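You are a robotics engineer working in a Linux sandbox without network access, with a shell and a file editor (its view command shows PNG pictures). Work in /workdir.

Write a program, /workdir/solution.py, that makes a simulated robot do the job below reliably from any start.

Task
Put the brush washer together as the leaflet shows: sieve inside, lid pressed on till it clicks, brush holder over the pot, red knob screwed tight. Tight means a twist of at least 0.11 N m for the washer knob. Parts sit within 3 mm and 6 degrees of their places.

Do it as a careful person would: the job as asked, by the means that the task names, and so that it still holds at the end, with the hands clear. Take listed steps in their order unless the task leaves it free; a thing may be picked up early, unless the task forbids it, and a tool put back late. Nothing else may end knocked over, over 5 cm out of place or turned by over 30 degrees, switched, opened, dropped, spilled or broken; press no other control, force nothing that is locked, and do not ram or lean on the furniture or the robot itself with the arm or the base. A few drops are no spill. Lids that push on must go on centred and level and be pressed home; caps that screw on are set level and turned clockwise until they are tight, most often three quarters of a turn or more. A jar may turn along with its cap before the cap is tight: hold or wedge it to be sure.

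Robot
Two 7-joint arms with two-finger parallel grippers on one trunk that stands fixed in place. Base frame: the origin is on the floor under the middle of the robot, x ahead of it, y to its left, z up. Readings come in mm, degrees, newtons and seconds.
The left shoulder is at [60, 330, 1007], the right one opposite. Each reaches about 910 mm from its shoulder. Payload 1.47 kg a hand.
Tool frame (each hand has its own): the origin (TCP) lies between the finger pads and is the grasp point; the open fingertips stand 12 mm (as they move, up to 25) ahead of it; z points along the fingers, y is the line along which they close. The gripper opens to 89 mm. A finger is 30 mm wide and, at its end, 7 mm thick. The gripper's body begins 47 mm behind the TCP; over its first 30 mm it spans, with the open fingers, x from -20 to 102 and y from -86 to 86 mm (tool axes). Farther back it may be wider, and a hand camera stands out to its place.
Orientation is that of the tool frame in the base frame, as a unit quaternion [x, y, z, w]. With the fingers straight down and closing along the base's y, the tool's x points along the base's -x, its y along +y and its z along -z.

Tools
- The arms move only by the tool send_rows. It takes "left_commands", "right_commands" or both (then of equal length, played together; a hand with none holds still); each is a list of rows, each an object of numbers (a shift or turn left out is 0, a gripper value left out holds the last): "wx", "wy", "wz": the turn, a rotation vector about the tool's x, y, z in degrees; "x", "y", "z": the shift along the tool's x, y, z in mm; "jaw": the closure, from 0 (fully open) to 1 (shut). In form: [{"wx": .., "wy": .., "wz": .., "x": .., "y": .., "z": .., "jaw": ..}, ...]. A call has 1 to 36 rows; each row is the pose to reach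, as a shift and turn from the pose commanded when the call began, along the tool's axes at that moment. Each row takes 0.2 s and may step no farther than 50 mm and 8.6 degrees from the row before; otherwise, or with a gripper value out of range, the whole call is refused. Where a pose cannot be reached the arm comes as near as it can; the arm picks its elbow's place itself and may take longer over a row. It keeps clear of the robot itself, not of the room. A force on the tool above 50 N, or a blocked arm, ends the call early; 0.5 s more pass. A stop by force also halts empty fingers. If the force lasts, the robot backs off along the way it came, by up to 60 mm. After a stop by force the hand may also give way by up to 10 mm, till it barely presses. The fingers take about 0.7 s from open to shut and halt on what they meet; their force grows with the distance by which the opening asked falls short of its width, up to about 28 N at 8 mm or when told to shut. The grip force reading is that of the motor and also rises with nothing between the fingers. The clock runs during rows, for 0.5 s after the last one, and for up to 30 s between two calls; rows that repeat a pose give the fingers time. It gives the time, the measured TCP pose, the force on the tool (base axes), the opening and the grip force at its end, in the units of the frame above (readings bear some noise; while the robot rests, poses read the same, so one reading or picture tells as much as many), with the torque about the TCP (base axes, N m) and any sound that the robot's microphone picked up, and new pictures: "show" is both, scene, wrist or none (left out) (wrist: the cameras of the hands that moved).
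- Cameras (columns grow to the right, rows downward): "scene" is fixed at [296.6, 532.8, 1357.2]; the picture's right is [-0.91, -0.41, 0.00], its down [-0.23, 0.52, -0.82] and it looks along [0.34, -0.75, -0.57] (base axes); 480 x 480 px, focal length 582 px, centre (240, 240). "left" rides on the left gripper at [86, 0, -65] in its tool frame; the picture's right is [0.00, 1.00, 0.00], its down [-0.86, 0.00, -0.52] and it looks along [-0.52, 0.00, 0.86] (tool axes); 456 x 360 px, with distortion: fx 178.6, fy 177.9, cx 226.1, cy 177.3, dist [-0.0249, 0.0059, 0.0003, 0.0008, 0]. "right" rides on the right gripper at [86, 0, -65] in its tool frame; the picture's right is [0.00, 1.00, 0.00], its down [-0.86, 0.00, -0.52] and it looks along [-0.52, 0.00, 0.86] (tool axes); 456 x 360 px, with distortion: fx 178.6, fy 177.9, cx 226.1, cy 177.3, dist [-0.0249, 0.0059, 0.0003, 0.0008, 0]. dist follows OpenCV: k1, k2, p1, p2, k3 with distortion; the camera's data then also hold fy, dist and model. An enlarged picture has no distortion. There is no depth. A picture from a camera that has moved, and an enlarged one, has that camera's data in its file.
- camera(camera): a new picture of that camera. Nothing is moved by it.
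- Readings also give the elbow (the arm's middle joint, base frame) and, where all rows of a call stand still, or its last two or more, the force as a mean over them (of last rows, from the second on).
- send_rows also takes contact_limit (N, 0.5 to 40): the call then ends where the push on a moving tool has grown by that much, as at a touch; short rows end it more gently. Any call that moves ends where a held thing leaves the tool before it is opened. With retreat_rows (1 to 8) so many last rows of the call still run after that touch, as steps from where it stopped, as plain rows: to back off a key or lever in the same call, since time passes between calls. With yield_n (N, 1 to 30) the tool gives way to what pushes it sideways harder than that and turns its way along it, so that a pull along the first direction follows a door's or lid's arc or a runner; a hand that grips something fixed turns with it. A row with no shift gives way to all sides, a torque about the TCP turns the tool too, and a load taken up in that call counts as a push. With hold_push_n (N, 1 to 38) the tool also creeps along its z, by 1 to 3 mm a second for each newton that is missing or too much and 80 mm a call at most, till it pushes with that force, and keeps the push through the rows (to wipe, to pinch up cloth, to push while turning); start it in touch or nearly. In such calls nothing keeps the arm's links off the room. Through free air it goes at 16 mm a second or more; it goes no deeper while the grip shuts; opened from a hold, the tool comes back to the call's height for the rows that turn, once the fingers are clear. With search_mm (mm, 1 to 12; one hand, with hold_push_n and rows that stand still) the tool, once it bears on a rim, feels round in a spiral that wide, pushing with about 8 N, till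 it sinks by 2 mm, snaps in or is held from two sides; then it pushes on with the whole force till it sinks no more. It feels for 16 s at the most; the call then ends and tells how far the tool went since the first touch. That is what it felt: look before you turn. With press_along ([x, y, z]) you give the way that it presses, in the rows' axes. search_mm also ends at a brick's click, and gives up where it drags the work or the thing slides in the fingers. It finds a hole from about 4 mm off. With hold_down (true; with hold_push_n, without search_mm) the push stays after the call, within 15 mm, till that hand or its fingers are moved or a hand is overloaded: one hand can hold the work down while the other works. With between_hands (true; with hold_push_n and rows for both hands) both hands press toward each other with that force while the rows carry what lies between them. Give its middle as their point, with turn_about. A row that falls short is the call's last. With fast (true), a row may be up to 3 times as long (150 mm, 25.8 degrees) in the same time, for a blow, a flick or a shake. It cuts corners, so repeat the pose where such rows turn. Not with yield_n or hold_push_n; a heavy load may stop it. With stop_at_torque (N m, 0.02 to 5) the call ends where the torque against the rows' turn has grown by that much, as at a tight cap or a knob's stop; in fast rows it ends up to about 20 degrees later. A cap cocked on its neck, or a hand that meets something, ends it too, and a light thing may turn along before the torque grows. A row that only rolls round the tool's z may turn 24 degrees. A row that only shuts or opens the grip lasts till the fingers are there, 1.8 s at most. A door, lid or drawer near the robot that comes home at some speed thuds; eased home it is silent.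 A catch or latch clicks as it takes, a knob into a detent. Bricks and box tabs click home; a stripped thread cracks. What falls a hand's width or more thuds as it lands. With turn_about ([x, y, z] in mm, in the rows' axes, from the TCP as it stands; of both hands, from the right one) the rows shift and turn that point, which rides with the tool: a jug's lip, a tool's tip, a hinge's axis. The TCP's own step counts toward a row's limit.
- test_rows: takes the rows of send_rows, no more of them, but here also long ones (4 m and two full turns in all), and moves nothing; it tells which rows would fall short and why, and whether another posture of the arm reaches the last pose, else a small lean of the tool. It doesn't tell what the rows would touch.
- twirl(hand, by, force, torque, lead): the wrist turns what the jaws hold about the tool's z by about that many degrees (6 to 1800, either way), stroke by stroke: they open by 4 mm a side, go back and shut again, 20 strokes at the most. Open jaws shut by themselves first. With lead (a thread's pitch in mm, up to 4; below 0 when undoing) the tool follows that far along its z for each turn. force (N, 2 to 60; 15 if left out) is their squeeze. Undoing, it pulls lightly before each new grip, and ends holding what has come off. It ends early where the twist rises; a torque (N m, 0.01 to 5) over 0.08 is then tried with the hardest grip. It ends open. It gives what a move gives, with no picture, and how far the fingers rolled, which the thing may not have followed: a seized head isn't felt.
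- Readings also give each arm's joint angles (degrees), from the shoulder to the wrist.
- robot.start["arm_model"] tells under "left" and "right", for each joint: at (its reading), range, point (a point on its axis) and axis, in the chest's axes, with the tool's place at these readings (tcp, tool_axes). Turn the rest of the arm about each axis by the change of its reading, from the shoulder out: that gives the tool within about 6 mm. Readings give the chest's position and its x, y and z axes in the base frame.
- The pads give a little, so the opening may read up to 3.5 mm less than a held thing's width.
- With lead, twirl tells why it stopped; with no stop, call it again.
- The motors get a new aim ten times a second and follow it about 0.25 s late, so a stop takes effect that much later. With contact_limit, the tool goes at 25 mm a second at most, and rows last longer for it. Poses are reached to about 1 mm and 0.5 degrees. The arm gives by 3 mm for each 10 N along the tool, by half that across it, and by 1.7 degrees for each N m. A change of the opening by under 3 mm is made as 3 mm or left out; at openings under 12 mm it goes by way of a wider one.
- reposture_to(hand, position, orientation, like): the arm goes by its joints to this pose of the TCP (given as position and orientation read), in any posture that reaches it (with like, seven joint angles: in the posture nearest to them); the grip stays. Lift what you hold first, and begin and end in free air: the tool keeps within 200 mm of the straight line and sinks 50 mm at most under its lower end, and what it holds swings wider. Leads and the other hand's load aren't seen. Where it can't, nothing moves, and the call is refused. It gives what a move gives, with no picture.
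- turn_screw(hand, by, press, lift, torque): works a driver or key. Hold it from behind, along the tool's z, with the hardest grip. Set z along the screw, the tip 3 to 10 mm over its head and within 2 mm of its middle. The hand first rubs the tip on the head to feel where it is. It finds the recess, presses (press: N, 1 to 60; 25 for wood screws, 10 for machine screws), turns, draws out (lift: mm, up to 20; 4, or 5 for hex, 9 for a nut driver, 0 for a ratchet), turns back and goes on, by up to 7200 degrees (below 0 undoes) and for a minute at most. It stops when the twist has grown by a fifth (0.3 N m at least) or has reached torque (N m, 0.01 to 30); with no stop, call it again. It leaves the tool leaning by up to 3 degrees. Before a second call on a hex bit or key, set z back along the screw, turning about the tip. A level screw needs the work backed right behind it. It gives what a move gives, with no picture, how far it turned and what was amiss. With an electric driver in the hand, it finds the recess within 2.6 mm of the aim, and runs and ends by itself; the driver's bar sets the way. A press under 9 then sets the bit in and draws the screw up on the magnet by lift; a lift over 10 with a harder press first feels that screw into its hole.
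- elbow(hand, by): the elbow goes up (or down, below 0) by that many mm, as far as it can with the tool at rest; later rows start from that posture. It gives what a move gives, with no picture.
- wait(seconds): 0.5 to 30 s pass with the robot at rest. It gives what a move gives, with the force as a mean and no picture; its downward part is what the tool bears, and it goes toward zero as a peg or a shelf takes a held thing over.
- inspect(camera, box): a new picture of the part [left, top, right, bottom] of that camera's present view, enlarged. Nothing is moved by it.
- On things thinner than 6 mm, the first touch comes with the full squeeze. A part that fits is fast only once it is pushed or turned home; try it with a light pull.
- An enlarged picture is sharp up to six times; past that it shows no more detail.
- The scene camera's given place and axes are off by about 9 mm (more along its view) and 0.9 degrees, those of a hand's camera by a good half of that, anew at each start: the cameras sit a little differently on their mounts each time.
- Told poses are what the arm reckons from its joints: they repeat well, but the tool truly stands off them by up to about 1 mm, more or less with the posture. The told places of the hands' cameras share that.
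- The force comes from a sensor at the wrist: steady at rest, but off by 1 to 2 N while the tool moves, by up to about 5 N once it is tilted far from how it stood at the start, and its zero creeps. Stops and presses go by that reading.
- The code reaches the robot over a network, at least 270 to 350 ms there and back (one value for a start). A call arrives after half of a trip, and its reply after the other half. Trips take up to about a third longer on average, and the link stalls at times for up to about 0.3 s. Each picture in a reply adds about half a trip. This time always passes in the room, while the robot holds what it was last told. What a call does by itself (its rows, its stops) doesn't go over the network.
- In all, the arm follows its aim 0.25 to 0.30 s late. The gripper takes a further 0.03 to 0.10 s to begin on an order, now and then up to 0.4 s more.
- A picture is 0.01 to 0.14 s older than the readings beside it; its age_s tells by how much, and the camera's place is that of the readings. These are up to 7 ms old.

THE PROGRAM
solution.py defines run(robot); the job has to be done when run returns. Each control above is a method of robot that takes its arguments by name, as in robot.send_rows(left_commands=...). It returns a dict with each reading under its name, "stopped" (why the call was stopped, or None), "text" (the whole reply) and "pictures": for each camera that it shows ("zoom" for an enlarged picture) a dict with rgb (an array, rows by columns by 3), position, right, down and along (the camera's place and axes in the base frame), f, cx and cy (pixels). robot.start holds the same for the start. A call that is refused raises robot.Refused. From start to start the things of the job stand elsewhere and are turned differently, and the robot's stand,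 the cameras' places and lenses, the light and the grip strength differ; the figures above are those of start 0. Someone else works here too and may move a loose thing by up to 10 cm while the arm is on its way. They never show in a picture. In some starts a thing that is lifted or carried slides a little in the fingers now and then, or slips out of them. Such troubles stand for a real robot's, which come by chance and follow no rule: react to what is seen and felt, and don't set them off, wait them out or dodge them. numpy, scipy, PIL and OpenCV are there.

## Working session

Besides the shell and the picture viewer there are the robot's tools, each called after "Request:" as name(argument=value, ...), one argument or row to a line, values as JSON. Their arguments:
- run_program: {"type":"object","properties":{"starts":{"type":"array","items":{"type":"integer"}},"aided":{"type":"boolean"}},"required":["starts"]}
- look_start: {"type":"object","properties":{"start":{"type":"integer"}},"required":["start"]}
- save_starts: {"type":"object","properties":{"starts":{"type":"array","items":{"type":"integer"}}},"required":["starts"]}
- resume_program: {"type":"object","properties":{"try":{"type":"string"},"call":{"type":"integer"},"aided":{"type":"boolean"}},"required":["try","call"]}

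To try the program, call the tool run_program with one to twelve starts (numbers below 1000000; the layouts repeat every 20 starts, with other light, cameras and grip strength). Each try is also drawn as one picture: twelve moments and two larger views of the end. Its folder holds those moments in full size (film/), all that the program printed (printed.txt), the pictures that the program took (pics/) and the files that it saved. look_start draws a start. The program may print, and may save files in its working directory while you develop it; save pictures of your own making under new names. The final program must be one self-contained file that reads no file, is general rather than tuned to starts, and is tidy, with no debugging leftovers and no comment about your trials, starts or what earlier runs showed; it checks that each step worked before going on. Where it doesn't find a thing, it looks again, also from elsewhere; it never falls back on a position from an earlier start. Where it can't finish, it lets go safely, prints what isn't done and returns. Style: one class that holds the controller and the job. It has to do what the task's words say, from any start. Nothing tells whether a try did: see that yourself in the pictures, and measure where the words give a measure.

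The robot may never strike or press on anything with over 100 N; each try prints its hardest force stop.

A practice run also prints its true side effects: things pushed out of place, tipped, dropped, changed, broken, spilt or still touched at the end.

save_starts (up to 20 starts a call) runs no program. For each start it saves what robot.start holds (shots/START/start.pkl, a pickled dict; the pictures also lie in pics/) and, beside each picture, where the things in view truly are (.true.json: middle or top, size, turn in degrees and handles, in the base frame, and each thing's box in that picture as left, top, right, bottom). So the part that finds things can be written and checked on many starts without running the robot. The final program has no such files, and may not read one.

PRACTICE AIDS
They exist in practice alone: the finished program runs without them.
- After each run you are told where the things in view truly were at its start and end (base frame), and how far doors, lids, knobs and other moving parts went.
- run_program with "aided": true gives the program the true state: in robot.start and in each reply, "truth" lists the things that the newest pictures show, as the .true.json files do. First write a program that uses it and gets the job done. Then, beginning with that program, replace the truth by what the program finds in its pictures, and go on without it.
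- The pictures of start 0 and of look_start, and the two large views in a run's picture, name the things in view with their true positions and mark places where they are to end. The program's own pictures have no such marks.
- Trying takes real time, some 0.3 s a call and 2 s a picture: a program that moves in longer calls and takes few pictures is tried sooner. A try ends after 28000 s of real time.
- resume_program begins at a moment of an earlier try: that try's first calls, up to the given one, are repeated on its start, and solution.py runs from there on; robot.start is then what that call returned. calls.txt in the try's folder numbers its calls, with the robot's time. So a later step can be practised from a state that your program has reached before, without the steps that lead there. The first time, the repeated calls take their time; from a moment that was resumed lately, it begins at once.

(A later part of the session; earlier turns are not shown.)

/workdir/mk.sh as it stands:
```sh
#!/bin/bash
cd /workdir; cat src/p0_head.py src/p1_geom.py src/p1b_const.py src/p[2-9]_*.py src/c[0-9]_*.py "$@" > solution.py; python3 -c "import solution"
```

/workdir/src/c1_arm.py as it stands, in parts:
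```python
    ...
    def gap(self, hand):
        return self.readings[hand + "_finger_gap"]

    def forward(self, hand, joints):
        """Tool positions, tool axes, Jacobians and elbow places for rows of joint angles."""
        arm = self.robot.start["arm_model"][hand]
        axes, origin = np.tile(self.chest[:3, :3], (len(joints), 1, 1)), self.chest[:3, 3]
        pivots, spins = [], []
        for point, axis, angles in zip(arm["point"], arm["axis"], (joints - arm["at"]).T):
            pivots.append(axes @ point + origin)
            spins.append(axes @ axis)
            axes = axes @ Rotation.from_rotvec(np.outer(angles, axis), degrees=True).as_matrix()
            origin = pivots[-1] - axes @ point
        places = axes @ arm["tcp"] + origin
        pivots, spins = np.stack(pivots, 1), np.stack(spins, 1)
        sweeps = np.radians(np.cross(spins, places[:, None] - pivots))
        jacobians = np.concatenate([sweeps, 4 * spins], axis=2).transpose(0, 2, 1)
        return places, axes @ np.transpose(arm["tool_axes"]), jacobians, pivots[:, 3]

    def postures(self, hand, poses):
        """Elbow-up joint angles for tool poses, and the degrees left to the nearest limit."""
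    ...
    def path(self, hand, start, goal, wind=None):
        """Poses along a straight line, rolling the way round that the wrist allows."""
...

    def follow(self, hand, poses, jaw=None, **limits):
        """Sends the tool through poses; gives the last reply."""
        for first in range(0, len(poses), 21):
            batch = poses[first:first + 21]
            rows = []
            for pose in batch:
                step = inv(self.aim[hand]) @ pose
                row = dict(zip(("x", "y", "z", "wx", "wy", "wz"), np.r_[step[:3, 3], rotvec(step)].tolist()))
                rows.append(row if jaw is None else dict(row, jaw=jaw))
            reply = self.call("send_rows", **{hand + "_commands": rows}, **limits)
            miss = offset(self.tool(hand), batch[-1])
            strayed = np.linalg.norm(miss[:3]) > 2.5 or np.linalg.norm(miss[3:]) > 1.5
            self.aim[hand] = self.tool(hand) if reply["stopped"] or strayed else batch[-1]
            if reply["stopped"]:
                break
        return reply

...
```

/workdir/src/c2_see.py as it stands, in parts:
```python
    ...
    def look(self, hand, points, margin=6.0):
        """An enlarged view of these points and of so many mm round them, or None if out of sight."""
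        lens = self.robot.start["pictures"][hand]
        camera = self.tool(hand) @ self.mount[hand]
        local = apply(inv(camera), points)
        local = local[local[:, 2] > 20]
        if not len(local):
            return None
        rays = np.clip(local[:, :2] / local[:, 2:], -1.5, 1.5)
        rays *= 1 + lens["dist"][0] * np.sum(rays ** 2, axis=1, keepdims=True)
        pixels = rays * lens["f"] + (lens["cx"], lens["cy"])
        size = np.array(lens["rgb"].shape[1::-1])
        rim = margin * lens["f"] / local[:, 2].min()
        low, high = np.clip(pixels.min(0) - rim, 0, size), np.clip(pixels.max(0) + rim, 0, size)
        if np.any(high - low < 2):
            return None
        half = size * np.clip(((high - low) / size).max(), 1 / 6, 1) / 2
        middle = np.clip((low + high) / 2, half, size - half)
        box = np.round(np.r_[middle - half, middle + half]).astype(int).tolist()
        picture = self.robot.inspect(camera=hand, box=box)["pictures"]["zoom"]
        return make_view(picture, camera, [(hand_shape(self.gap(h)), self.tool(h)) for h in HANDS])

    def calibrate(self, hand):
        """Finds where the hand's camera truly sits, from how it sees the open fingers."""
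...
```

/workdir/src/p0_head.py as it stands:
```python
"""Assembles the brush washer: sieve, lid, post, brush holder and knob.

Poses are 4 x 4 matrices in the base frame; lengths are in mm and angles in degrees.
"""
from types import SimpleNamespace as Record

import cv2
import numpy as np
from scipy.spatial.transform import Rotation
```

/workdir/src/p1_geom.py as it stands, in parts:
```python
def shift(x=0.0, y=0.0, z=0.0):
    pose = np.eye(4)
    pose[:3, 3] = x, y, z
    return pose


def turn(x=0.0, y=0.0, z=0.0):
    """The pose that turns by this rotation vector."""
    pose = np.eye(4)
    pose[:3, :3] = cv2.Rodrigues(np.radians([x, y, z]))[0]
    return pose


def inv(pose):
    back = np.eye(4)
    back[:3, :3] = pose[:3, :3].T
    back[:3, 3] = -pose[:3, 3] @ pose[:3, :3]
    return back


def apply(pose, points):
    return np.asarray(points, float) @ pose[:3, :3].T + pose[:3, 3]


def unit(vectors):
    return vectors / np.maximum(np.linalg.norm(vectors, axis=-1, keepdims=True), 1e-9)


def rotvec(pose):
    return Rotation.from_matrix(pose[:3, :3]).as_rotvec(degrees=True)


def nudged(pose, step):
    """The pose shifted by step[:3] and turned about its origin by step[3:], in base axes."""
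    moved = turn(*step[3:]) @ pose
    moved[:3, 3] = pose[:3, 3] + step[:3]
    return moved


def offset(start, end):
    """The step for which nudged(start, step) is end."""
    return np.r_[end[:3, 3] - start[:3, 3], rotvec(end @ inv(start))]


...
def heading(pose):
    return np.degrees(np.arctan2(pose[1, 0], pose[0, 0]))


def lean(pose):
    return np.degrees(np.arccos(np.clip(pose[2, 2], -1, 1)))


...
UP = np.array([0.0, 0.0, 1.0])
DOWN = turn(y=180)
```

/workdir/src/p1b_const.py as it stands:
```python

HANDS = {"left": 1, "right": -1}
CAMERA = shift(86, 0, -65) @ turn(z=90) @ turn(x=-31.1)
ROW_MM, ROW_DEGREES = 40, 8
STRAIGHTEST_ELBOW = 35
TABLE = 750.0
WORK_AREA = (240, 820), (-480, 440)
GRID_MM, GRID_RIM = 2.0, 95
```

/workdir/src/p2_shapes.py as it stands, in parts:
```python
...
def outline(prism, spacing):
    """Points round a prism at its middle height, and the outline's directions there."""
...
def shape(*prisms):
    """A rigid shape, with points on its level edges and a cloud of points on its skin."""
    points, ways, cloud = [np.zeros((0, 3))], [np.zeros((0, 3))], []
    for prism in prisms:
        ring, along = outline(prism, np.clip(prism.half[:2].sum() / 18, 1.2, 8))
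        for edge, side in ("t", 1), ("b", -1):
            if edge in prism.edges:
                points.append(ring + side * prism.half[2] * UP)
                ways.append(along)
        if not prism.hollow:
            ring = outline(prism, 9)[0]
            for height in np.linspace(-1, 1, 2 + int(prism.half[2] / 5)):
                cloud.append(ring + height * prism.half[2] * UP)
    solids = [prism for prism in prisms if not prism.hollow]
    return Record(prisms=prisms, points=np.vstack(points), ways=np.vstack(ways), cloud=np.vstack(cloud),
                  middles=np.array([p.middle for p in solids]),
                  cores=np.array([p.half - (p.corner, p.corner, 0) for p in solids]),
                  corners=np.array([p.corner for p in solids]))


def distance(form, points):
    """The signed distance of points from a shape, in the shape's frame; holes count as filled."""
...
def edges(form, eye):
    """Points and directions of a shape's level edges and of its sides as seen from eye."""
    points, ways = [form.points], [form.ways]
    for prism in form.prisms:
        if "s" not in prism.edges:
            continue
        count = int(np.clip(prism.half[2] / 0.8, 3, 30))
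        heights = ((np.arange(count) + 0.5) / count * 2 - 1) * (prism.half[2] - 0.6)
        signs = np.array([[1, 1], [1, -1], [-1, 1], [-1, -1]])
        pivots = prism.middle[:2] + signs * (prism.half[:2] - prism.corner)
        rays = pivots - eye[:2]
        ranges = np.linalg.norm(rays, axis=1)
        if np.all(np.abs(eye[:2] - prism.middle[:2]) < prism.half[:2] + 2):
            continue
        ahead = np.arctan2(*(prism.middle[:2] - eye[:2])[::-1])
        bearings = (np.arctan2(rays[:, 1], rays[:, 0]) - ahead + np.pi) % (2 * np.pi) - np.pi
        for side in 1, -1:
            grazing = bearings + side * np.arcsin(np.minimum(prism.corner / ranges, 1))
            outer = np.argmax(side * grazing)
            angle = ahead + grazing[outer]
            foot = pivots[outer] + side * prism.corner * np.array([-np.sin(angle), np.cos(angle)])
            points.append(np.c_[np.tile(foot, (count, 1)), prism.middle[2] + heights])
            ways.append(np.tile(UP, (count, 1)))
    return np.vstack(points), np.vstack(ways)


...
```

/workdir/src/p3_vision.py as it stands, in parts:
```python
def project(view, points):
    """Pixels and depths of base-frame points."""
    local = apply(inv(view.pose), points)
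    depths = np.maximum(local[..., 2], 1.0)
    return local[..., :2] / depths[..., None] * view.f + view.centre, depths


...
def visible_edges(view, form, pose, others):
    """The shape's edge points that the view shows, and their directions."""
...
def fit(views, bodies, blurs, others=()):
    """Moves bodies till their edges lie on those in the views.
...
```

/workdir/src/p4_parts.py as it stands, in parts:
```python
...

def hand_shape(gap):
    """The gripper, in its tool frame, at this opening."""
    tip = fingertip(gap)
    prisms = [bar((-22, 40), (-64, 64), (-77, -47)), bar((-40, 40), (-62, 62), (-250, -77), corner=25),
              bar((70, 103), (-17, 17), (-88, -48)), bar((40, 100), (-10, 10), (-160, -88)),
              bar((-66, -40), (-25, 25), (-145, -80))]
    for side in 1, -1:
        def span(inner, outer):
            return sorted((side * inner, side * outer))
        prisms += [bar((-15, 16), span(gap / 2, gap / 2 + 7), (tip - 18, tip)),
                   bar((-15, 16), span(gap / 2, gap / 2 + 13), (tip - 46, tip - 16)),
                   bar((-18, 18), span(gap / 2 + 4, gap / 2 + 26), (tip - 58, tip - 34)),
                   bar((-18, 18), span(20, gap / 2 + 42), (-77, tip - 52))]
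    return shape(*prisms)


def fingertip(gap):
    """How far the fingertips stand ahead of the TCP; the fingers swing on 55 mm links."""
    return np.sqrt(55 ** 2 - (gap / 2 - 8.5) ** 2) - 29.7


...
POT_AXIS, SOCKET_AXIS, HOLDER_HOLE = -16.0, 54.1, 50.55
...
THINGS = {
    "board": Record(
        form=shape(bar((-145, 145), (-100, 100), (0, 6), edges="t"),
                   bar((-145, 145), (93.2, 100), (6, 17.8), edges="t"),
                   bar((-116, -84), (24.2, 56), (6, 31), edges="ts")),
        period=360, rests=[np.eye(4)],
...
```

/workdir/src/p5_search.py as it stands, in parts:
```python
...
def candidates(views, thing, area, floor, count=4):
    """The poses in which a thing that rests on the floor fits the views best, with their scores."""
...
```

```bash
cd /workdir && python3 - <<'EOF'
import re
def sub(f,a,b):
    s=open(f).read(); assert a in s,(f,a); open(f,'w').write(s.replace(a,b))
sub('src/p0_head.py','from types import','from functools import lru_cache\nfrom types import')
sub('src/p2_shapes.py','''            ring = outline(prism, 9)[0]
''','''            ring = outline(prism, 9)[0]
            if not prism.corner:
                ring = np.vstack([ring, prism.middle + np.c_[CORNERS, np.zeros(4)] * prism.half])
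''')
sub('src/p2_shapes.py','''        signs = np.array([[1, 1], [1, -1], [-1, 1], [-1, -1]])
        pivots = prism.middle[:2] + signs *''','''        pivots = prism.middle[:2] + CORNERS *''')
sub('src/p1_geom.py','DOWN = turn(y=180)\n','DOWN = turn(y=180)\nCORNERS = np.array([[1, 1], [1, -1], [-1, 1], [-1, -1]])\n')
sub('src/p4_parts.py','def hand_shape(gap):','@lru_cache(maxsize=None)\ndef hand_shape(gap):')
sub('src/c2_see.py','[(hand_shape(self.gap(h)), self.tool(h)) for h in HANDS]','[self.hand_body(each) for each in HANDS]')
open('src/p2_shapes.py','a').write('''

def separation(first, second, enough=30.0):
    """The least distance between two bodies, as far as it is under enough."""
    least = enough
    for (form, pose), (other, place) in (first, second), (second, first):
        points = apply(inv(pose) @ place, other.cloud)
        near = np.all((points > form.low - enough) & (points < form.high + enough), axis=1)
        least = distance(form, points[near]).min(initial=least)
    return least
''')
sub('src/p2_shapes.py','''    solids = [prism for prism in prisms if not prism.hollow]
    return Record(prisms=prisms, points=np.vstack(points), ways=np.vstack(ways), cloud=np.vstack(cloud),
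''','''    solids, cloud = [prism for prism in prisms if not prism.hollow], np.vstack(cloud)
    return Record(prisms=prisms, points=np.vstack(points), ways=np.vstack(ways),
                  cloud=cloud, low=cloud.min(0), high=cloud.max(0),
''')
s=open('src/c1_arm.py').read()
s=s[:s.index('    def follow(')]+'''    def follow(self, hand, poses, gap=None, **limits):
        """Sends the tool through poses; gives the last reply."""
        for first in range(0, len(poses), 21):
            steps = [inv(self.tool(hand)) @ pose for pose in poses[first:first + 21]]
            rows = [dict(zip(("x", "y", "z", "wx", "wy", "wz"), np.r_[step[:3, 3], rotvec(step)].tolist()))
                    for step in steps]
            if gap is not None:
                rows = [dict(row, jaw=float(np.clip(1 - gap / 89, 0, 1))) for row in rows]
            reply = self.call("send_rows", **{hand + "_commands": rows}, **limits)
            if reply["stopped"]:
                break
        return reply

    def move(self, hand, goal, **more):
        return self.follow(hand, self.path(hand, self.tool(hand), goal), **more)

    def creep(self, hand, goal, step, **limits):
        """A straight move in rows of so many mm."""
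        start = self.tool(hand)
        way = offset(start, goal)
        count = int(np.ceil(max(np.linalg.norm(way[:3]) / step, 1)))
        return self.follow(hand, [nudged(start, way * k / count) for k in range(1, count + 1)], **limits)

    def open_to(self, hand, gap):
        return self.follow(hand, [self.tool(hand)], gap=gap)

'''
s=s.replace('''    def forward(self''','''    def wind(self, hand):
        return self.readings[hand + "_joint angles"][6]

    def hand_body(self, hand):
        return hand_shape(round(self.gap(hand))), self.tool(hand)

    def forward(self''',1)
open('src/c1_arm.py','w').write(s)
EOF
cat > src/c0_init.py <<'EOF'


class Setback(Exception):
    """A step did not work out; the robot has to look round before it goes on."""


class Washer:
    """Drives the two arms and does the job."""

    def __init__(self, robot):
        self.robot = robot
        self.start = robot.start
        self.readings = dict(robot.start)
        self.chest = shift(*robot.start["chest position"])
        self.chest[:3, :3] = np.transpose(robot.start["chest axes"])
        self.mount = {hand: CAMERA for hand in HANDS}
        self.poses = {}
        self.fitted = []
        self.held = None

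EOF
sed -i 's/self\.robot\.start\[/self.start[/' src/c1_arm.py src/c2_see.py
cat > src/p6_job.py <<'EOF'


def grips(width, spots, tilts, lowest=None):
    """Tool poses in a part's frame, the best first; the fingertips stay above lowest."""
    tip, found = fingertip(width), []
    for x, z, flip, cost in spots:
        for tilt in tilts:
            pose = shift(x, 0, z) @ turn(z=flip) @ turn(y=tilt) @ DOWN
            if lowest is None:
                found.append(Record(pose=pose @ shift(z=20 - tip), cost=cost + abs(tilt), tilt=tilt))
                continue
            pose = pose @ shift(np.clip(tilt / 3, -9, 9), 0, 7 - tip)
            rise = lowest - apply(pose, [(-15, 0, tip), (16, 0, tip)])[:, 2].min()
            found += [Record(pose=shift(z=rise + more) @ pose, cost=cost + abs(tilt) + 4 * more, tilt=tilt)
                      for more in (0, 2, 4)]
    return sorted(found, key=lambda grip: grip.cost)


# The parts in the leaflet's order. seat: its place in the pot's frame; base: the thing that takes it;
# entry: how far over its seat it meets that thing; slant: the most that the hand may lean as it fits it.
PARTS = {
    "sieve": Record(seat=shift(POT_AXIS, 0, 9.5), base="pot", entry=68.5, width=13.5, slant=30,
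                    grips=grips(13.5, [(0, 79, 0, 0)], (0, -10, 10, -20, 20, -30, 30))),
    "lid": Record(seat=shift(POT_AXIS, 0, 68), base="pot", entry=10, width=52, slant=10,
                  grips=grips(52, [(0, 20, 0, 0)], (0, -10, 10, -20, 20), lowest=13.6)),
    "post": Record(seat=shift(SOCKET_AXIS, 0, 8), base="pot", entry=40, width=12, slant=10,
                   grips=grips(12, [(0, 123, 0, 0)], (0, -10, 10, -20, 20))),
    "holder": Record(seat=shift(SOCKET_AXIS - HOLDER_HOLE, 0, 148), base="post", entry=26, width=18, slant=10,
                     grips=grips(18, [(30, 6, 180, 0), (30, 6, 0, 0), (45, 6, 180, 6), (45, 6, 0, 6)],
                                 (0, -10, 10, -20, 20), lowest=1.5)),
    "knob": Record(seat=shift(SOCKET_AXIS, 0, 160), base="post", entry=14, width=26, slant=0,
                   grips=grips(26, [(0, 7, 0, 0)], (0, -10, 10, -20, 20), lowest=2.4)),
}
BLOCK = shift(-100, 40, 6)
FINGER_ROOM = 12
HOVER = 65


def turns(name, pose):
    """The poses in which a thing looks just as it does in this one."""
    return [pose @ turn(z=angle) for angle in range(0, 360, THINGS[name].period or 15)]


def backed(tool, by):
    """The tool drawn back upward, without moving along the line on which it closes."""
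    return shift(*by * unit(UP - tool[2, 1] * tool[:3, 1])) @ tool
EOF
cat > src/c3_plan.py <<'EOF'
    # ---- planning ----

    def bodies(self, skip=()):
        return [(THINGS[name].form, pose) for name, pose in self.poses.items() if name not in skip]

    def room(self, hand, tools, gap, skip=(), load=None):
        """For each tool pose, how far the hand and its load stay from all else.

        The space behind the parts board, where the leaflet leans, is kept out of.
        """
        others = self.bodies(skip) + [self.hand_body(each) for each in HANDS if each != hand]
        riders = [(hand_shape(round(gap)), np.eye(4))] + ([(THINGS[load.name].form, load.pose)] if load else [])
        back = max([self.poses[name][0, 3] + depth for name, depth in (("board", 105), ("pot", 65))
                    if name in self.poses], default=np.inf)
        rooms = []
        for tool in tools:
            gaps = []
            for form, pose in riders:
                x, _, z = apply(tool @ pose, form.cloud).T
                gaps += [z.min() - TABLE, np.min(back + 0.33 * (z - TABLE) - x)]
                gaps += [separation((form, tool @ pose), other) for other in others]
            rooms.append(min(gaps))
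        return np.array(rooms)

    def stance(self, hand, name, grip, places, rise, wind, skip):
        """The best of these places for the part, as to reach, room and sight; None if none will do."""
        width = PARTS[name].width
        tools = np.array([place @ grip for place in places])
        joints, spare = self.postures(hand, [*tools, *(shift(z=rise) @ tools)])
        spare = spare.reshape(2, -1).min(0)
        costs = np.maximum(25 - spare, 0) + 0.03 * np.abs(joints[:len(tools), 6] - wind)
        if skip:
            costs += 5 * (1 - tools[:, :3, 0] @ self.poses["pot"][:3, 0])
        best = Record(cost=np.inf)
        for k in sorted(np.flatnonzero(spare > 3), key=costs.__getitem__):
            if costs[k] >= best.cost:
                break
            gaps = width, width + 2 * FINGER_ROOM
            if min(self.room(hand, [tools[k]], gap, [name, *skip])[0] for gap in gaps) < 0.4:
                continue
            room = self.room(hand, [backed(tools[k], by) for by in (8, 28, 48)], gaps[1], [name, *skip]).min()
            cost = costs[k] + 4 * max(8 - room, 0)
            if room > 2 and cost < best.cost:
                best = Record(cost=cost, place=places[k], tool=tools[k], wind=joints[k, 6])
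        return best if best.cost < np.inf else None

    def seat_stance(self, hand, name, grip, wind):
        part = PARTS[name]
        places = turns(name, self.poses["pot"] @ part.seat)
        return self.stance(hand, name, grip, places, part.entry + 30, wind, [part.base])

    def route(self, hand, name, source, spot=None):
        """The best way for one hand to take the part to its seat, or to a spot; None if there is none."""
        best = Record(cost=np.inf)
        for grip in PARTS[name].grips:
            if grip.cost >= best.cost or (spot is None and abs(grip.tilt) > PARTS[name].slant):
                continue
            take = self.stance(hand, name, grip.pose, turns(name, source), HOVER, self.wind(hand), [])
            if take and spot is None:
                put = self.seat_stance(hand, name, grip.pose, take.wind)
            else:
                put = take and self.stance(hand, name, grip.pose, turns(name, spot), 30, take.wind, [])
            if put and grip.cost + take.cost + put.cost < best.cost:
                best = Record(cost=grip.cost + take.cost + put.cost, hand=hand, take=take, put=put, spot=spot)
        return best if best.cost < np.inf else None

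    def free_spots(self, name, hand):
        """Poses on the board in which the part lies clear of all else, the nearest to that arm first."""
        form, board = THINGS[name].form, self.poses["board"]
        shoulder = apply(self.chest, self.start["arm_model"][hand]["point"][0])
        others = self.bodies([name, "board"])
        spots = [board @ shift(x, y, 6) @ turn(z=yaw) for x in range(-120, 121, 20) for y in range(-80, 81, 20)
                 for yaw in ((0, 90, 180, 270) if name == "holder" else (0,))]
        for spot in sorted(spots, key=lambda spot: np.linalg.norm(spot[:3, 3] - shoulder)):
            foot = apply(inv(board) @ spot, form.cloud)[:, :2]
            if (np.all(np.abs(foot) < (130, 85)) and np.abs(foot - BLOCK[:2, 3]).max(1).min() > 45
                    and all(separation((form, spot), other, 40) > 35 for other in others)):
                yield spot

    def plan(self, name):
        """How to move the part next: to its seat, or else to a spot from where a hand can take it there."""
        source = self.poses[name]
        routes = [self.route(hand, name, source) for hand in HANDS]
        if any(routes):
            return min(filter(None, routes), key=lambda route: route.cost)
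        fitter = "right" if self.poses["pot"][1, 3] < 0 else "left"
        for spot in list(self.free_spots(name, fitter))[:30]:
            if self.route(fitter, name, spot):
                routes = [self.route(hand, name, source, spot) for hand in HANDS]
                if any(routes):
                    return min(filter(None, routes), key=lambda route: route.cost)
        raise Setback(f"no way to take the {name}")

    def way(self, hand, goal, gap):
        """The lowest path to the goal that keeps clear of things, with how well it does (0 is well)."""
        start = self.tool(hand)
        margin = min(12, self.room(hand, [start, goal], gap, load=self.load(hand)).min() - 1)
        shoulder = apply(self.chest, self.start["arm_model"][hand]["point"][0])
        best = Record(fault=np.inf)
        for rise, back in [(None, 0)] + sorted(((r, b) for r in range(0, 200, 25) for b in (0, 60, 130)), key=sum):
            vias = [start, goal]
            if rise is not None:
                level = max(start[2, 3], goal[2, 3]) + rise
                vias = [shift(*back * unit(shoulder[:2] - end[:2, 3]), level - end[2, 3]) @ end for end in vias]
            poses = self.path(hand, *vias, self.wind(hand))
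            if np.abs(vias[0] - start).max() > 1:
                poses = self.path(hand, start, vias[0]) + poses
            if np.abs(vias[1] - goal).max() > 1:
                poses += self.path(hand, vias[1], goal)
            fault = max(margin - self.room(hand, poses, gap, load=self.load(hand)).min(), 0)
            if fault < best.fault:
                fault += 5 * np.mean(self.postures(hand, poses)[1] < 0)
            if fault < best.fault:
                best = Record(poses=poses, fault=fault)
            if not fault:
                break
        return best

    def load(self, hand):
        return self.held if self.held and self.held.hand == hand else None

    def travel(self, hand, goal, gap=None):
        """Takes the hand to the goal round the known things."""
        way = self.way(hand, goal, max(self.gap(hand), gap or 0))
        reply = self.follow(hand, way.poses, gap)
        if reply["stopped"]:
            raise Setback(f"the {hand} arm was stopped: {reply['stopped']}")
        miss = offset(self.tool(hand), goal)
        if np.linalg.norm(miss[:3]) > 12 or np.linalg.norm(miss[3:]) > 3:
            raise Setback(f"the {hand} arm fell short")

    def park(self, hand):
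        """Takes the hand out of the other one's way."""
        goal = shift(350, HANDS[hand] * 470, 1060) @ turn(z=HANDS[hand] * 60) @ DOWN
        if np.linalg.norm(offset(self.tool(hand), goal)[:3]) > 20:
            self.travel(hand, goal)

EOF
cat > src/c4_find.py <<'EOF'
    # ---- finding things ----

    def measure(self, name, views, guesses, slack, blurs):
        """The thing fitted to the views from the best of these guesses."""
        trials = [Record(form=THINGS[name].form, pose=guess, slack=slack) for guess in guesses]
        others = self.bodies([name])
        for trial in trials:
            fit(views, [trial], blurs, others)
        return max(trials, key=lambda trial: trial.score)

    def recognise(self, name, views):
        """Searches the whole table for a thing; gives the fit that is most like it."""
        flat = name in ("board", "pot")
        best = Record(score=0, rank=0)
        for likeness, pose in candidates(views, THINGS[name], WORK_AREA, TABLE + (0 if flat else 5), 3):
            guesses = [pose, pose @ turn(z=180)] if name in ("board", "holder") else [pose]
            trial = self.measure(name, views, guesses, [5, 5, 3, 1, 1, 4] if flat else [5, 5, 4, 3, 3, 4],
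                                 (4, 3, 2, 1.5, 1))
            trial.rank = likeness * trial.score
            best = max(best, trial, key=lambda trial: trial.rank)
        return best if best.rank > 0.2 else None

    def lookout(self, hand, turn_number=0):
        side = HANDS[hand]
        x, y = [(450, 200), (400, 260), (500, 150)][turn_number % 3]
        return shift(x, side * y - 20, 1080) @ turn(z=side * 5) @ DOWN

    def survey(self, turn_number=0):
        """Looks at the table with both hands and notes where things are."""
        for hand in sorted(HANDS, key=lambda hand: HANDS[hand] * self.tool(hand)[1, 3]):
            self.travel(hand, self.lookout(hand, turn_number))
            if self.mount[hand] is CAMERA and not self.load(hand):
                self.calibrate(hand)
        views = [self.look(hand, [(x, y, TABLE) for x in (290, 770) for y in span], 0)
                 for hand in HANDS for span in ((-430, 20), (-60, 390))]
        for view in views:
            view.slack = 0.7, 0.25
        for name in "board", "pot", "post", "sieve", "lid", "holder", "knob":
            if name in self.fitted or (self.held and self.held.name == name):
                continue
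            found = self.find_post(views) if name == "post" else self.recognise(name, views)
            if found:
                self.note(name, found.pose)
            elif name in PARTS:
                self.poses.pop(name, None)

    def find_post(self, views):
        guesses = [self.poses["post"]] if "post" in self.poses else []
        if "board" in self.poses:
            guesses.append(self.poses["board"] @ BLOCK)
        found = guesses and self.measure("post", views, guesses, [3, 3, 2, 1, 1, 3], (3, 2, 1.5, 1))
        return found if found and found.score > 0.45 else None

    def note(self, name, pose):
        """Notes a thing's pose; what is fitted to the pot goes with it."""
        if name == "pot":
            for part in self.fitted:
                self.poses[part] = pose @ inv(self.poses["pot"]) @ self.poses[part]
        self.poses[name] = pose

    def two_views(self, hand, station, points, margin, gap=None):
        """Views of the points from beside the station and from the station, where the hand stays."""
        asides = [shift(z=rise) @ shift(*station[:3, :2] @ step) @ station for rise in (10, 50)
                  for step in ((-60, 25), (-60, -25), (-20, 60), (-20, -60), (45, 45), (45, -45))]
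        spare = self.postures(hand, asides)[1]
        room = self.room(hand, asides, gap or self.gap(hand), load=self.load(hand))
        aside = asides[np.argmax(np.minimum(spare, 4) + np.minimum(room, 15))]
        views = []
        for pose in aside, station:
            self.travel(hand, pose, gap)
            views.append(self.look(hand, points, margin))
        return [view for view in views if view]

    def examine(self, name, route):
        """Looks closely at a loose part from over it, and notes its pose."""
        form, pose = THINGS[name].form, self.poses[name]
        views = self.two_views(route.hand, backed(route.take.tool, HOVER), apply(pose, form.cloud), 12,
                               PARTS[name].width + 2 * FINGER_ROOM)
        guesses = [pose]
        if name == "knob":
            flat = shift(*pose[:2, 3], TABLE + 5)
            guesses += [flat @ turn(z=yaw) @ turn(y=25) for yaw in range(0, 360, 60)]
        found = self.measure(name, views, guesses, [8, 8, 5, 8, 8, 6], (4, 3, 2, 1.2, 0.7, 0.4, 0.3))
        if found.score < 0.5:
            raise Setback(f"the {name} is not where it was")
        self.poses[name] = found.pose

    def check_load(self, views):
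        """Measures how the part lies in the fingers now."""
        load = self.held
        hand_form = self.hand_body(load.hand)[0]
        riding = [Record(**{**vars(view), "pose": self.mount[load.hand], "hands": [(hand_form, np.eye(4))],
                            "slack": (0.01, 0.01)}) for view in views]
        body = Record(form=THINGS[load.name].form, pose=load.pose, slack=[4, 1, 4, 1, 5, 1])
        fit(riding, [body], (3, 2, 1.2, 0.7, 0.4, 0.3))
        if body.score < 0.4:
            raise Setback(f"the {load.name} has shifted in the fingers")
        load.pose = body.pose
        return riding, body

EOF
cat > src/c5_job.py <<'EOF'
    # ---- handling ----

    def fetch(self, name):
        """Picks the part up; gives the route that it is to go."""
        route = self.plan(name)
        for _ in range(3):
            self.park("left" if route.hand == "right" else "right")
            self.examine(name, route)
            route, looked = self.plan(name), route
            if route.hand == looked.hand:
                break
        hand, tool, width = route.hand, route.take.tool, PARTS[name].width
        self.travel(hand, backed(tool, HOVER - 5), width + 2 * FINGER_ROOM)
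        for by in 12, 0:
            if self.creep(hand, backed(tool, by), 4, contact_limit=6)["stopped"]:
                self.move(hand, backed(self.tool(hand), HOVER))
                raise Setback(f"something is in the way of the {name}")
        self.open_to(hand, 0)
        if not -4.5 < self.gap(hand) - width < 2:
            self.let_go(hand, width)
            raise Setback(f"the fingers missed the {name}")
        place = route.take.place
        centring = shift(y=-(inv(self.tool(hand)) @ tool)[1, 3])
        self.held = Record(name=name, hand=hand, pose=centring @ inv(self.tool(hand)) @ place)
        del self.poses[name]
        self.move(hand, shift(z=42 if name == "post" else 25) @ self.tool(hand))
        return route

    def let_go(self, hand, width):
        self.open_to(hand, width + 2 * FINGER_ROOM)
        self.move(hand, backed(self.tool(hand), HOVER))

    def release(self):
        load, self.held = self.held, None
        self.poses[load.name] = self.tool(load.hand) @ load.pose
        self.let_go(load.hand, PARTS[load.name].width)

    def look_at_load(self):
        load = self.held
        return self.look(load.hand, apply(self.tool(load.hand) @ load.pose, THINGS[load.name].form.cloud), 8)

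    def tool_for(self, place, rise=0.0):
        """The tool pose that holds the load so far over this place."""
        return shift(z=rise) @ place @ inv(self.held.pose)

    def set_down(self, place):
        """Stands the load on the board."""
        hand = self.held.hand
        self.travel(hand, self.tool_for(place, 25))
        self.check_load([self.look_at_load()])
        self.move(hand, self.tool_for(place, 7))
        self.creep(hand, self.tool_for(place, -6), 0.7, contact_limit=3)
        self.release()

    def line_up(self, place):
        """Brings the load over its seat by sight; gives the seat's pose."""
        name, hand = self.held.name, self.held.hand
        part = PARTS[name]
        base, within = self.poses[part.base], inv(self.poses[part.base]) @ place
        mouth = {"sieve": ring(45, 78, x=POT_AXIS), "lid": ring(45, 78, x=POT_AXIS), "post": ring(16, 48, x=SOCKET_AXIS),
                 "holder": np.vstack([ring(9, 125), ring(9, 166)]), "knob": np.vstack([ring(9, 125), ring(9, 166)])}[name]
        views = self.two_views(hand, self.tool_for(place, part.entry + 25), apply(base, mouth), 14)
        self.check_load([self.look_at_load(), views[-1]])
        for view in views:
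            view.hands.append((THINGS[name].form, view.pose @ inv(self.mount[hand]) @ self.held.pose))
        found = self.measure(part.base, views, [base], [5, 5, 2, 0.5, 0.5, 3], (3, 2, 1.2, 0.7, 0.4, 0.3))
        if found.score < 0.45:
            raise Setback(f"the {part.base} is not where it was")
        self.note(part.base, found.pose)
        return found.pose @ within

EOF
cat > devh.py <<'EOF'


import pickle,time,traceback,os
np.set_printoptions(precision=2,suppress=True,linewidth=200)
NAMES={'brush washer pot':'pot','washer sieve':'sieve','washer post':'post','brush holder':'holder','splash lid':'lid','washer knob':'knob','washer parts board':'board'}
def draw(view,bodies,others=()):
    im=np.clip(view.rgb,0,255).astype(np.uint8).copy()
    for b in bodies:
        p,w=visible_edges(view,b.form,b.pose,list(others))
        for u in project(view,apply(b.pose,p))[0]: cv2.circle(im,tuple(np.round(u*8).astype(int)),6,(0,255,0),-1,cv2.LINE_AA,3)
    return im[::-1,::-1]
def pstr(P): return f"{P[0,3]:.1f},{P[1,3]:.1f},{P[2,3]:.1f} y{heading(P):.1f} l{lean(P):.1f}"
class Dev(Washer):
    def __init__(self,robot):
        self.logf=open('log.txt','w'); self.ncall=0; self.nim=0; self.surveying=False
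        if 'arm_model' in robot.start and not RESUME: super().__init__(robot)
        else:
            st=pickle.load(open(RESUME,'rb')); self.__dict__.update(st); self.robot=robot; self.readings.update(robot.start)
            for h in HANDS:
                if np.allclose(self.mount[h],CAMERA): self.mount[h]=CAMERA
        me=self
        class Count:
            Refused=robot.Refused
            def __getattr__(s,n):
                def f(**k):
                    me.ncall+=1; return getattr(robot,n)(**k)
                return f
        self.robot=Count()
    def log(self,*a): print(f"[{self.ncall} t{self.readings['time']:.0f}]",*a,file=self.logf,flush=True)
    def save(self,tag):
        st={k:v for k,v in self.__dict__.items() if k not in('robot','logf')}
        st['readings']={k:v for k,v in st['readings'].items() if k!='pictures'}
        pickle.dump(st,open(f'state_{tag}.pkl','wb')); self.log('SAVED',tag)
    def pic(self,tag,views,body,others=()):
        self.nim+=1
        cv2.imwrite(f'f{self.nim:03d}_{tag}.jpg',np.hstack([draw(v,[body],others) for v in views])[...,::-1])
    def call(self,control,**a):
        r=super().call(control,**a)
        snd={k:v for k,v in r.items() if 'sound' in k or 'heard' in k}
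        if r.get('stopped') or snd or control!='send_rows':
            h=a.get('hand') or ('left' if 'left_commands' in a else 'right')
            self.log('  call',control,h,'stopped:',r.get('stopped'),snd,'F',r.get(h+'_force'),'at',pstr(self.tool(h)),'gap',self.gap(h))
        return r
    def survey(self,*a):
        self.surveying=True
        try: super().survey(*a)
        finally: self.surveying=False
        self.log('survey',' | '.join(n+' '+pstr(p) for n,p in self.poses.items()))
    def measure(self,name,views,guesses,slack,blurs):
        b=super().measure(name,views,guesses,slack,blurs)
        if not self.surveying:
            self.pic(name,views,b,self.bodies([name])); self.log('measure',name,f'f{self.nim} score {b.score:.2f} n{b.seen}',pstr(b.pose),'moved',offset(guesses[0],b.pose))
        return b
    def check_load(self,views):
        before=self.held.pose; riding,b=super().check_load(views)
        self.pic('held',riding,b); self.log('held',f'f{self.nim} score {b.score:.2f} n{b.seen} moved',offset(before,b.pose))
        return riding,b
    def plan(self,name):
        t=time.time(); r=super().plan(name)
        self.log('plan',name,r.hand,f'cost {r.cost:.0f} take',pstr(r.take.tool),'put',pstr(r.put.tool),'RELAY' if r.spot is not None else '',f'{time.time()-t:.1f}s'); return r
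    def way(self,hand,goal,gap):
        w=super().way(hand,goal,gap)
        if w.fault: self.log('way fault',hand,f'{w.fault:.1f}',pstr(goal))
        return w
EOF
cat > e1.py <<'EOF'
RESUME=None
def probe(w,place,top,bottom,step,fmax):
    h=w.held.hand
    w.move(h,w.tool_for(place,top+6)); w.move(h,w.tool_for(place,top))
    out=[]
    for k in range(int((top-bottom)/step)):
        r=w.call('send_rows',**{h+'_commands':[dict(zip('xyz',(w.tool(h)[:3,:3].T@[0,0,-step]).tolist()))]})
        e=offset(place,w.tool(h)@w.held.pose); F=r[h+'_force']
        w.log('   probe',e[:3],F,r.get('sound',''))
        if abs(F[2])>fmax or r['stopped']: w.log(r['text']); break
def run(robot):
    w=Dev(robot)
    try:
        w.survey()
        for name in PARTS:
            w.save('before_'+name)
            while True:
                route=w.fetch(name)
                if route.spot is None: break
                w.set_down(route.put.place)
            place=w.line_up(route.put.place); w.place=place
            w.save('over_'+name)
            e=PARTS[name].entry; h=route.hand
            if name=='sieve':
                w.move(h,w.tool_for(place,e+8)); w.creep(h,w.tool_for(place,10),4,contact_limit=5); probe(w,place,6,-8,1,5)
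            if name=='lid': probe(w,place,e+4,-16,1.5,46)
            if name=='post': probe(w,place,e+3,-14,2,30)
            if name=='holder': probe(w,place,e+3,-14,2,25)
            if name=='knob':
                probe(w,place,e+3,-6,1,6)
                r=w.call('twirl',hand=h,by=720,force=15,torque=0.15,lead=1.0); w.log(r['text'])
            w.release(); w.fitted.append(name)
    except Exception: traceback.print_exc()
EOF
./mk.sh devh.py e1.py
```

```text
(no output)
```

Request:
run_program(
  starts=[3],
)

```text
start 3: the program ran to its end; ended at 25 s after 15 calls; force stops 0; side effects: none; picture: runs/008_start3/film.png
truly, at the start (base frame, mm): brush washer pot middle [487.0, -266.0, 789.0], turned -81.0 degrees; washer sieve middle [508.0, 49.0, 800.0], turned -87.0 degrees; washer post middle [506.0, 137.0, 839.0], turned -87.0 degrees; brush holder middle [404.0, 98.0, 762.0], turned 89.0 degrees; splash lid middle [440.0, -58.0, 770.0], turned -87.0 degrees; washer knob middle [535.0, -62.0, 763.0], turned -87.0 degrees; washer parts board middle [471.0, 36.0, 765.0], turned -87.0 degrees; brush washer leaflet middle [711.0, -247.0, 883.0], turned -90.0 degrees; wide 26 mm flat paintbrush middle [644.0, 130.0, 756.0], turned 87.0 degrees
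truly, at the end (base frame, mm): brush washer pot middle [487.0, -266.0, 789.0], turned -81.0 degrees; washer sieve middle [512.0, 80.0, 800.0], turned -87.0 degrees; washer post middle [506.0, 137.0, 839.0], turned -87.0 degrees; brush holder middle [404.0, 98.0, 762.0], turned 89.0 degrees; splash lid middle [440.0, -58.0, 770.0], turned -87.0 degrees; washer knob middle [535.0, -62.0, 763.0], turned -87.0 degrees; washer parts board middle [471.0, 36.0, 765.0], turned -87.0 degrees; wide 26 mm flat paintbrush middle [644.0, 130.0, 756.0], turned 87.0 degrees; 6 mm round paintbrush middle [693.0, 155.0, 754.0], turned 89.0 degrees; plastic cup middle [784.0, 89.0, 786.0], turned -120.0 degrees; eraser middle [770.0, 220.0, 756.0], turned -20.0 degrees; brush washer leaflet middle [711.0, -247.0, 883.0], turned -90.0 degrees; pencil middle [713.0, 320.0, 753.0], turned -22.0 degrees; water mister trigger middle [870.0, -40.0, 930.0], turned to -0.0 degrees (shut 0.0, open 20.0); water mister middle [870.0, -70.0, 862.0], turned -90.0 degrees; jar lid middle [660.0, 625.0, 809.0], turned -16.0 degrees
truly, parts that move: water mister trigger turns from 0 (shut) to 20 (open) degrees: -0 at the start, -0 to -0 on the way, -0 at the end
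Traceback (most recent call last):
  File "solution.py", line 1116, in run
    route=w.fetch(name)
  File "solution.py", line 971, in fetch
    self.examine(name, route)
    ~~~~~~~~~~~~^^^^^^^^^^^^^
  File "solution.py", line 948, in examine
    raise Setback(f"the {name} is not where it was")
<run_path>.Setback: the sieve is not where it was
```

```bash
cd /workdir && cat runs/008_start3/log.txt; cat runs/008_start3/calls.txt | cut -c1-150; ls runs/008_start3
```

```text
[10 t6] survey board 470.4,34.9,750.6 y-87.5 l0.1 | pot 486.3,-265.9,749.5 y-80.6 l0.3 | post 505.8,137.7,757.3 y-88.7 l0.2 | sieve 508.5,49.0,756.8 y0.0 l0.1 | lid 440.4,-58.1,754.1 y0.0 l0.1 | holder 397.3,97.8,755.3 y88.9 l2.8 | knob 536.9,-61.9,753.6 y0.0 l1.5
[10 t6] SAVED before_sieve
[10 t6] plan sieve right cost 7 take 508.3,49.0,841.1 y135.0 l179.9 put 483.2,-250.2,843.3 y-65.6 l179.7  0.5s
[15 t24] measure sieve f1 score 0.11 n311 518.4,49.8,758.4 y-0.0 l4.2 moved [ 9.92  0.83  1.54  0.64 -4.08  0.  ]
1 1.3 s send_rows
2 2.4 s send_rows
3 2.7 s inspect
4 5.0 s send_rows
5 6.0 s send_rows
6 6.4 s inspect
7 7.6 s inspect
8 8.0 s inspect
9 8.6 s inspect
10 9.1 s inspect
11 18.2 s send_rows
12 21.5 s send_rows
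13 21.8 s inspect
14 24.0 s send_rows
15 24.4 s inspect
calls.txt
f001_sieve.jpg
film
film.png
log.txt
pics
printed.txt
solution.py
state_before_sieve.pkl
```

View /workdir/runs/008_start3/f001_sieve.jpg

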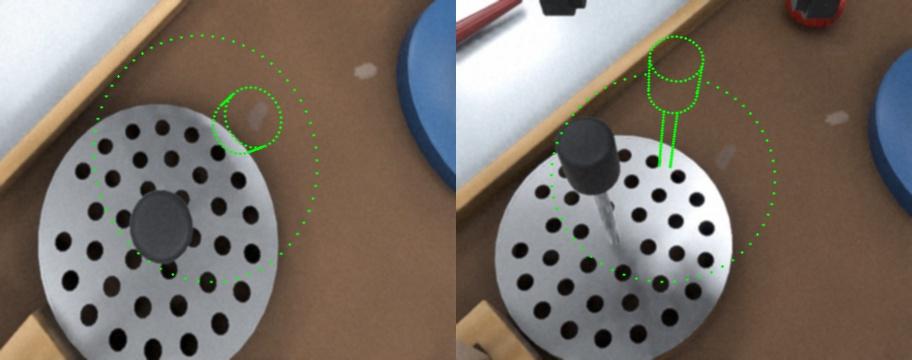

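```bash
cd /workdir && python3 - <<'EOF'
s=open('e1.py').read()
s=s.replace('''                route=w.fetch(name)
''','''                try: route=w.fetch(name)
                except Setback as e:
                    w.log('SETBACK',e); fails+=1
                    if fails>3: raise
                    w.survey(); continue
''').replace("        w.survey()\n        for","        w.survey(); fails=0\n        for")
open('e1.py','w').write(s)
EOF
./mk.sh devh.py e1.py
```

```text
(no output)
```

Request:
run_program(
  starts=[3],
)

```text
start 3: the program ran to its end; ended at 241 s after 158 calls; force stops 0; side effects: none; picture: runs/009_start3/film.png
truly, at the start (base frame, mm): brush washer pot middle [487.0, -266.0, 789.0], turned -81.0 degrees; washer sieve middle [508.0, 49.0, 800.0], turned -87.0 degrees; washer post middle [506.0, 137.0, 839.0], turned -87.0 degrees; brush holder middle [404.0, 98.0, 762.0], turned 89.0 degrees; splash lid middle [440.0, -58.0, 770.0], turned -87.0 degrees; washer knob middle [535.0, -62.0, 763.0], turned -87.0 degrees; washer parts board middle [471.0, 36.0, 765.0], turned -87.0 degrees; brush washer leaflet middle [711.0, -247.0, 883.0], turned -90.0 degrees; wide 26 mm flat paintbrush middle [644.0, 130.0, 756.0], turned 87.0 degrees
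truly, at the end (base frame, mm): brush washer pot middle [487.0, -266.0, 789.0], turned -81.0 degrees; washer sieve middle [485.0, -250.0, 803.0], turned 42.0 degrees; washer post middle [496.0, -319.0, 841.0], turned -171.0 degrees; brush holder middle [436.0, 13.0, 762.0], turned 91.0 degrees; splash lid middle [486.0, -255.0, 839.0], turned 161.0 degrees; washer knob middle [535.0, -62.0, 763.0], turned -87.0 degrees; brush washer leaflet middle [711.0, -247.0, 883.0], turned -90.0 degrees; washer parts board middle [471.0, 36.0, 765.0], turned -87.0 degrees; jar lid middle [660.0, 625.0, 809.0], turned -16.0 degrees; measuring jug middle [910.0, -270.0, 822.0], turned -90.0 degrees; ochre paint jar middle [660.0, 625.0, 781.0], turned -16.0 degrees
truly, parts that move: water mister trigger turns from 0 (shut) to 20 (open) degrees: -0 at the start, -0 to -0 on the way, -0 at the end
Traceback (most recent call last):
  File "solution.py", line 1123, in run
    place=w.line_up(route.put.place); w.place=place
  File "solution.py", line 1026, in line_up
    self.check_load([self.look_at_load(), views[-1]])
    ~~~~~~~~~~~~~~~^^^^^^^^^^^^^^^^^^^^^^^^^^^^^^^^^^
  File "solution.py", line 1089, in check_load
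    before=self.held.pose; riding,b=super().check_load(views)
                                    ~~~~~~~~~~~~~~~~~~^^^^^^^
  File "solution.py", line 960, in check_load
    raise Setback(f"the {load.name} has shifted in the fingers")
<run_path>.Setback: the holder has shifted in the fingers
```

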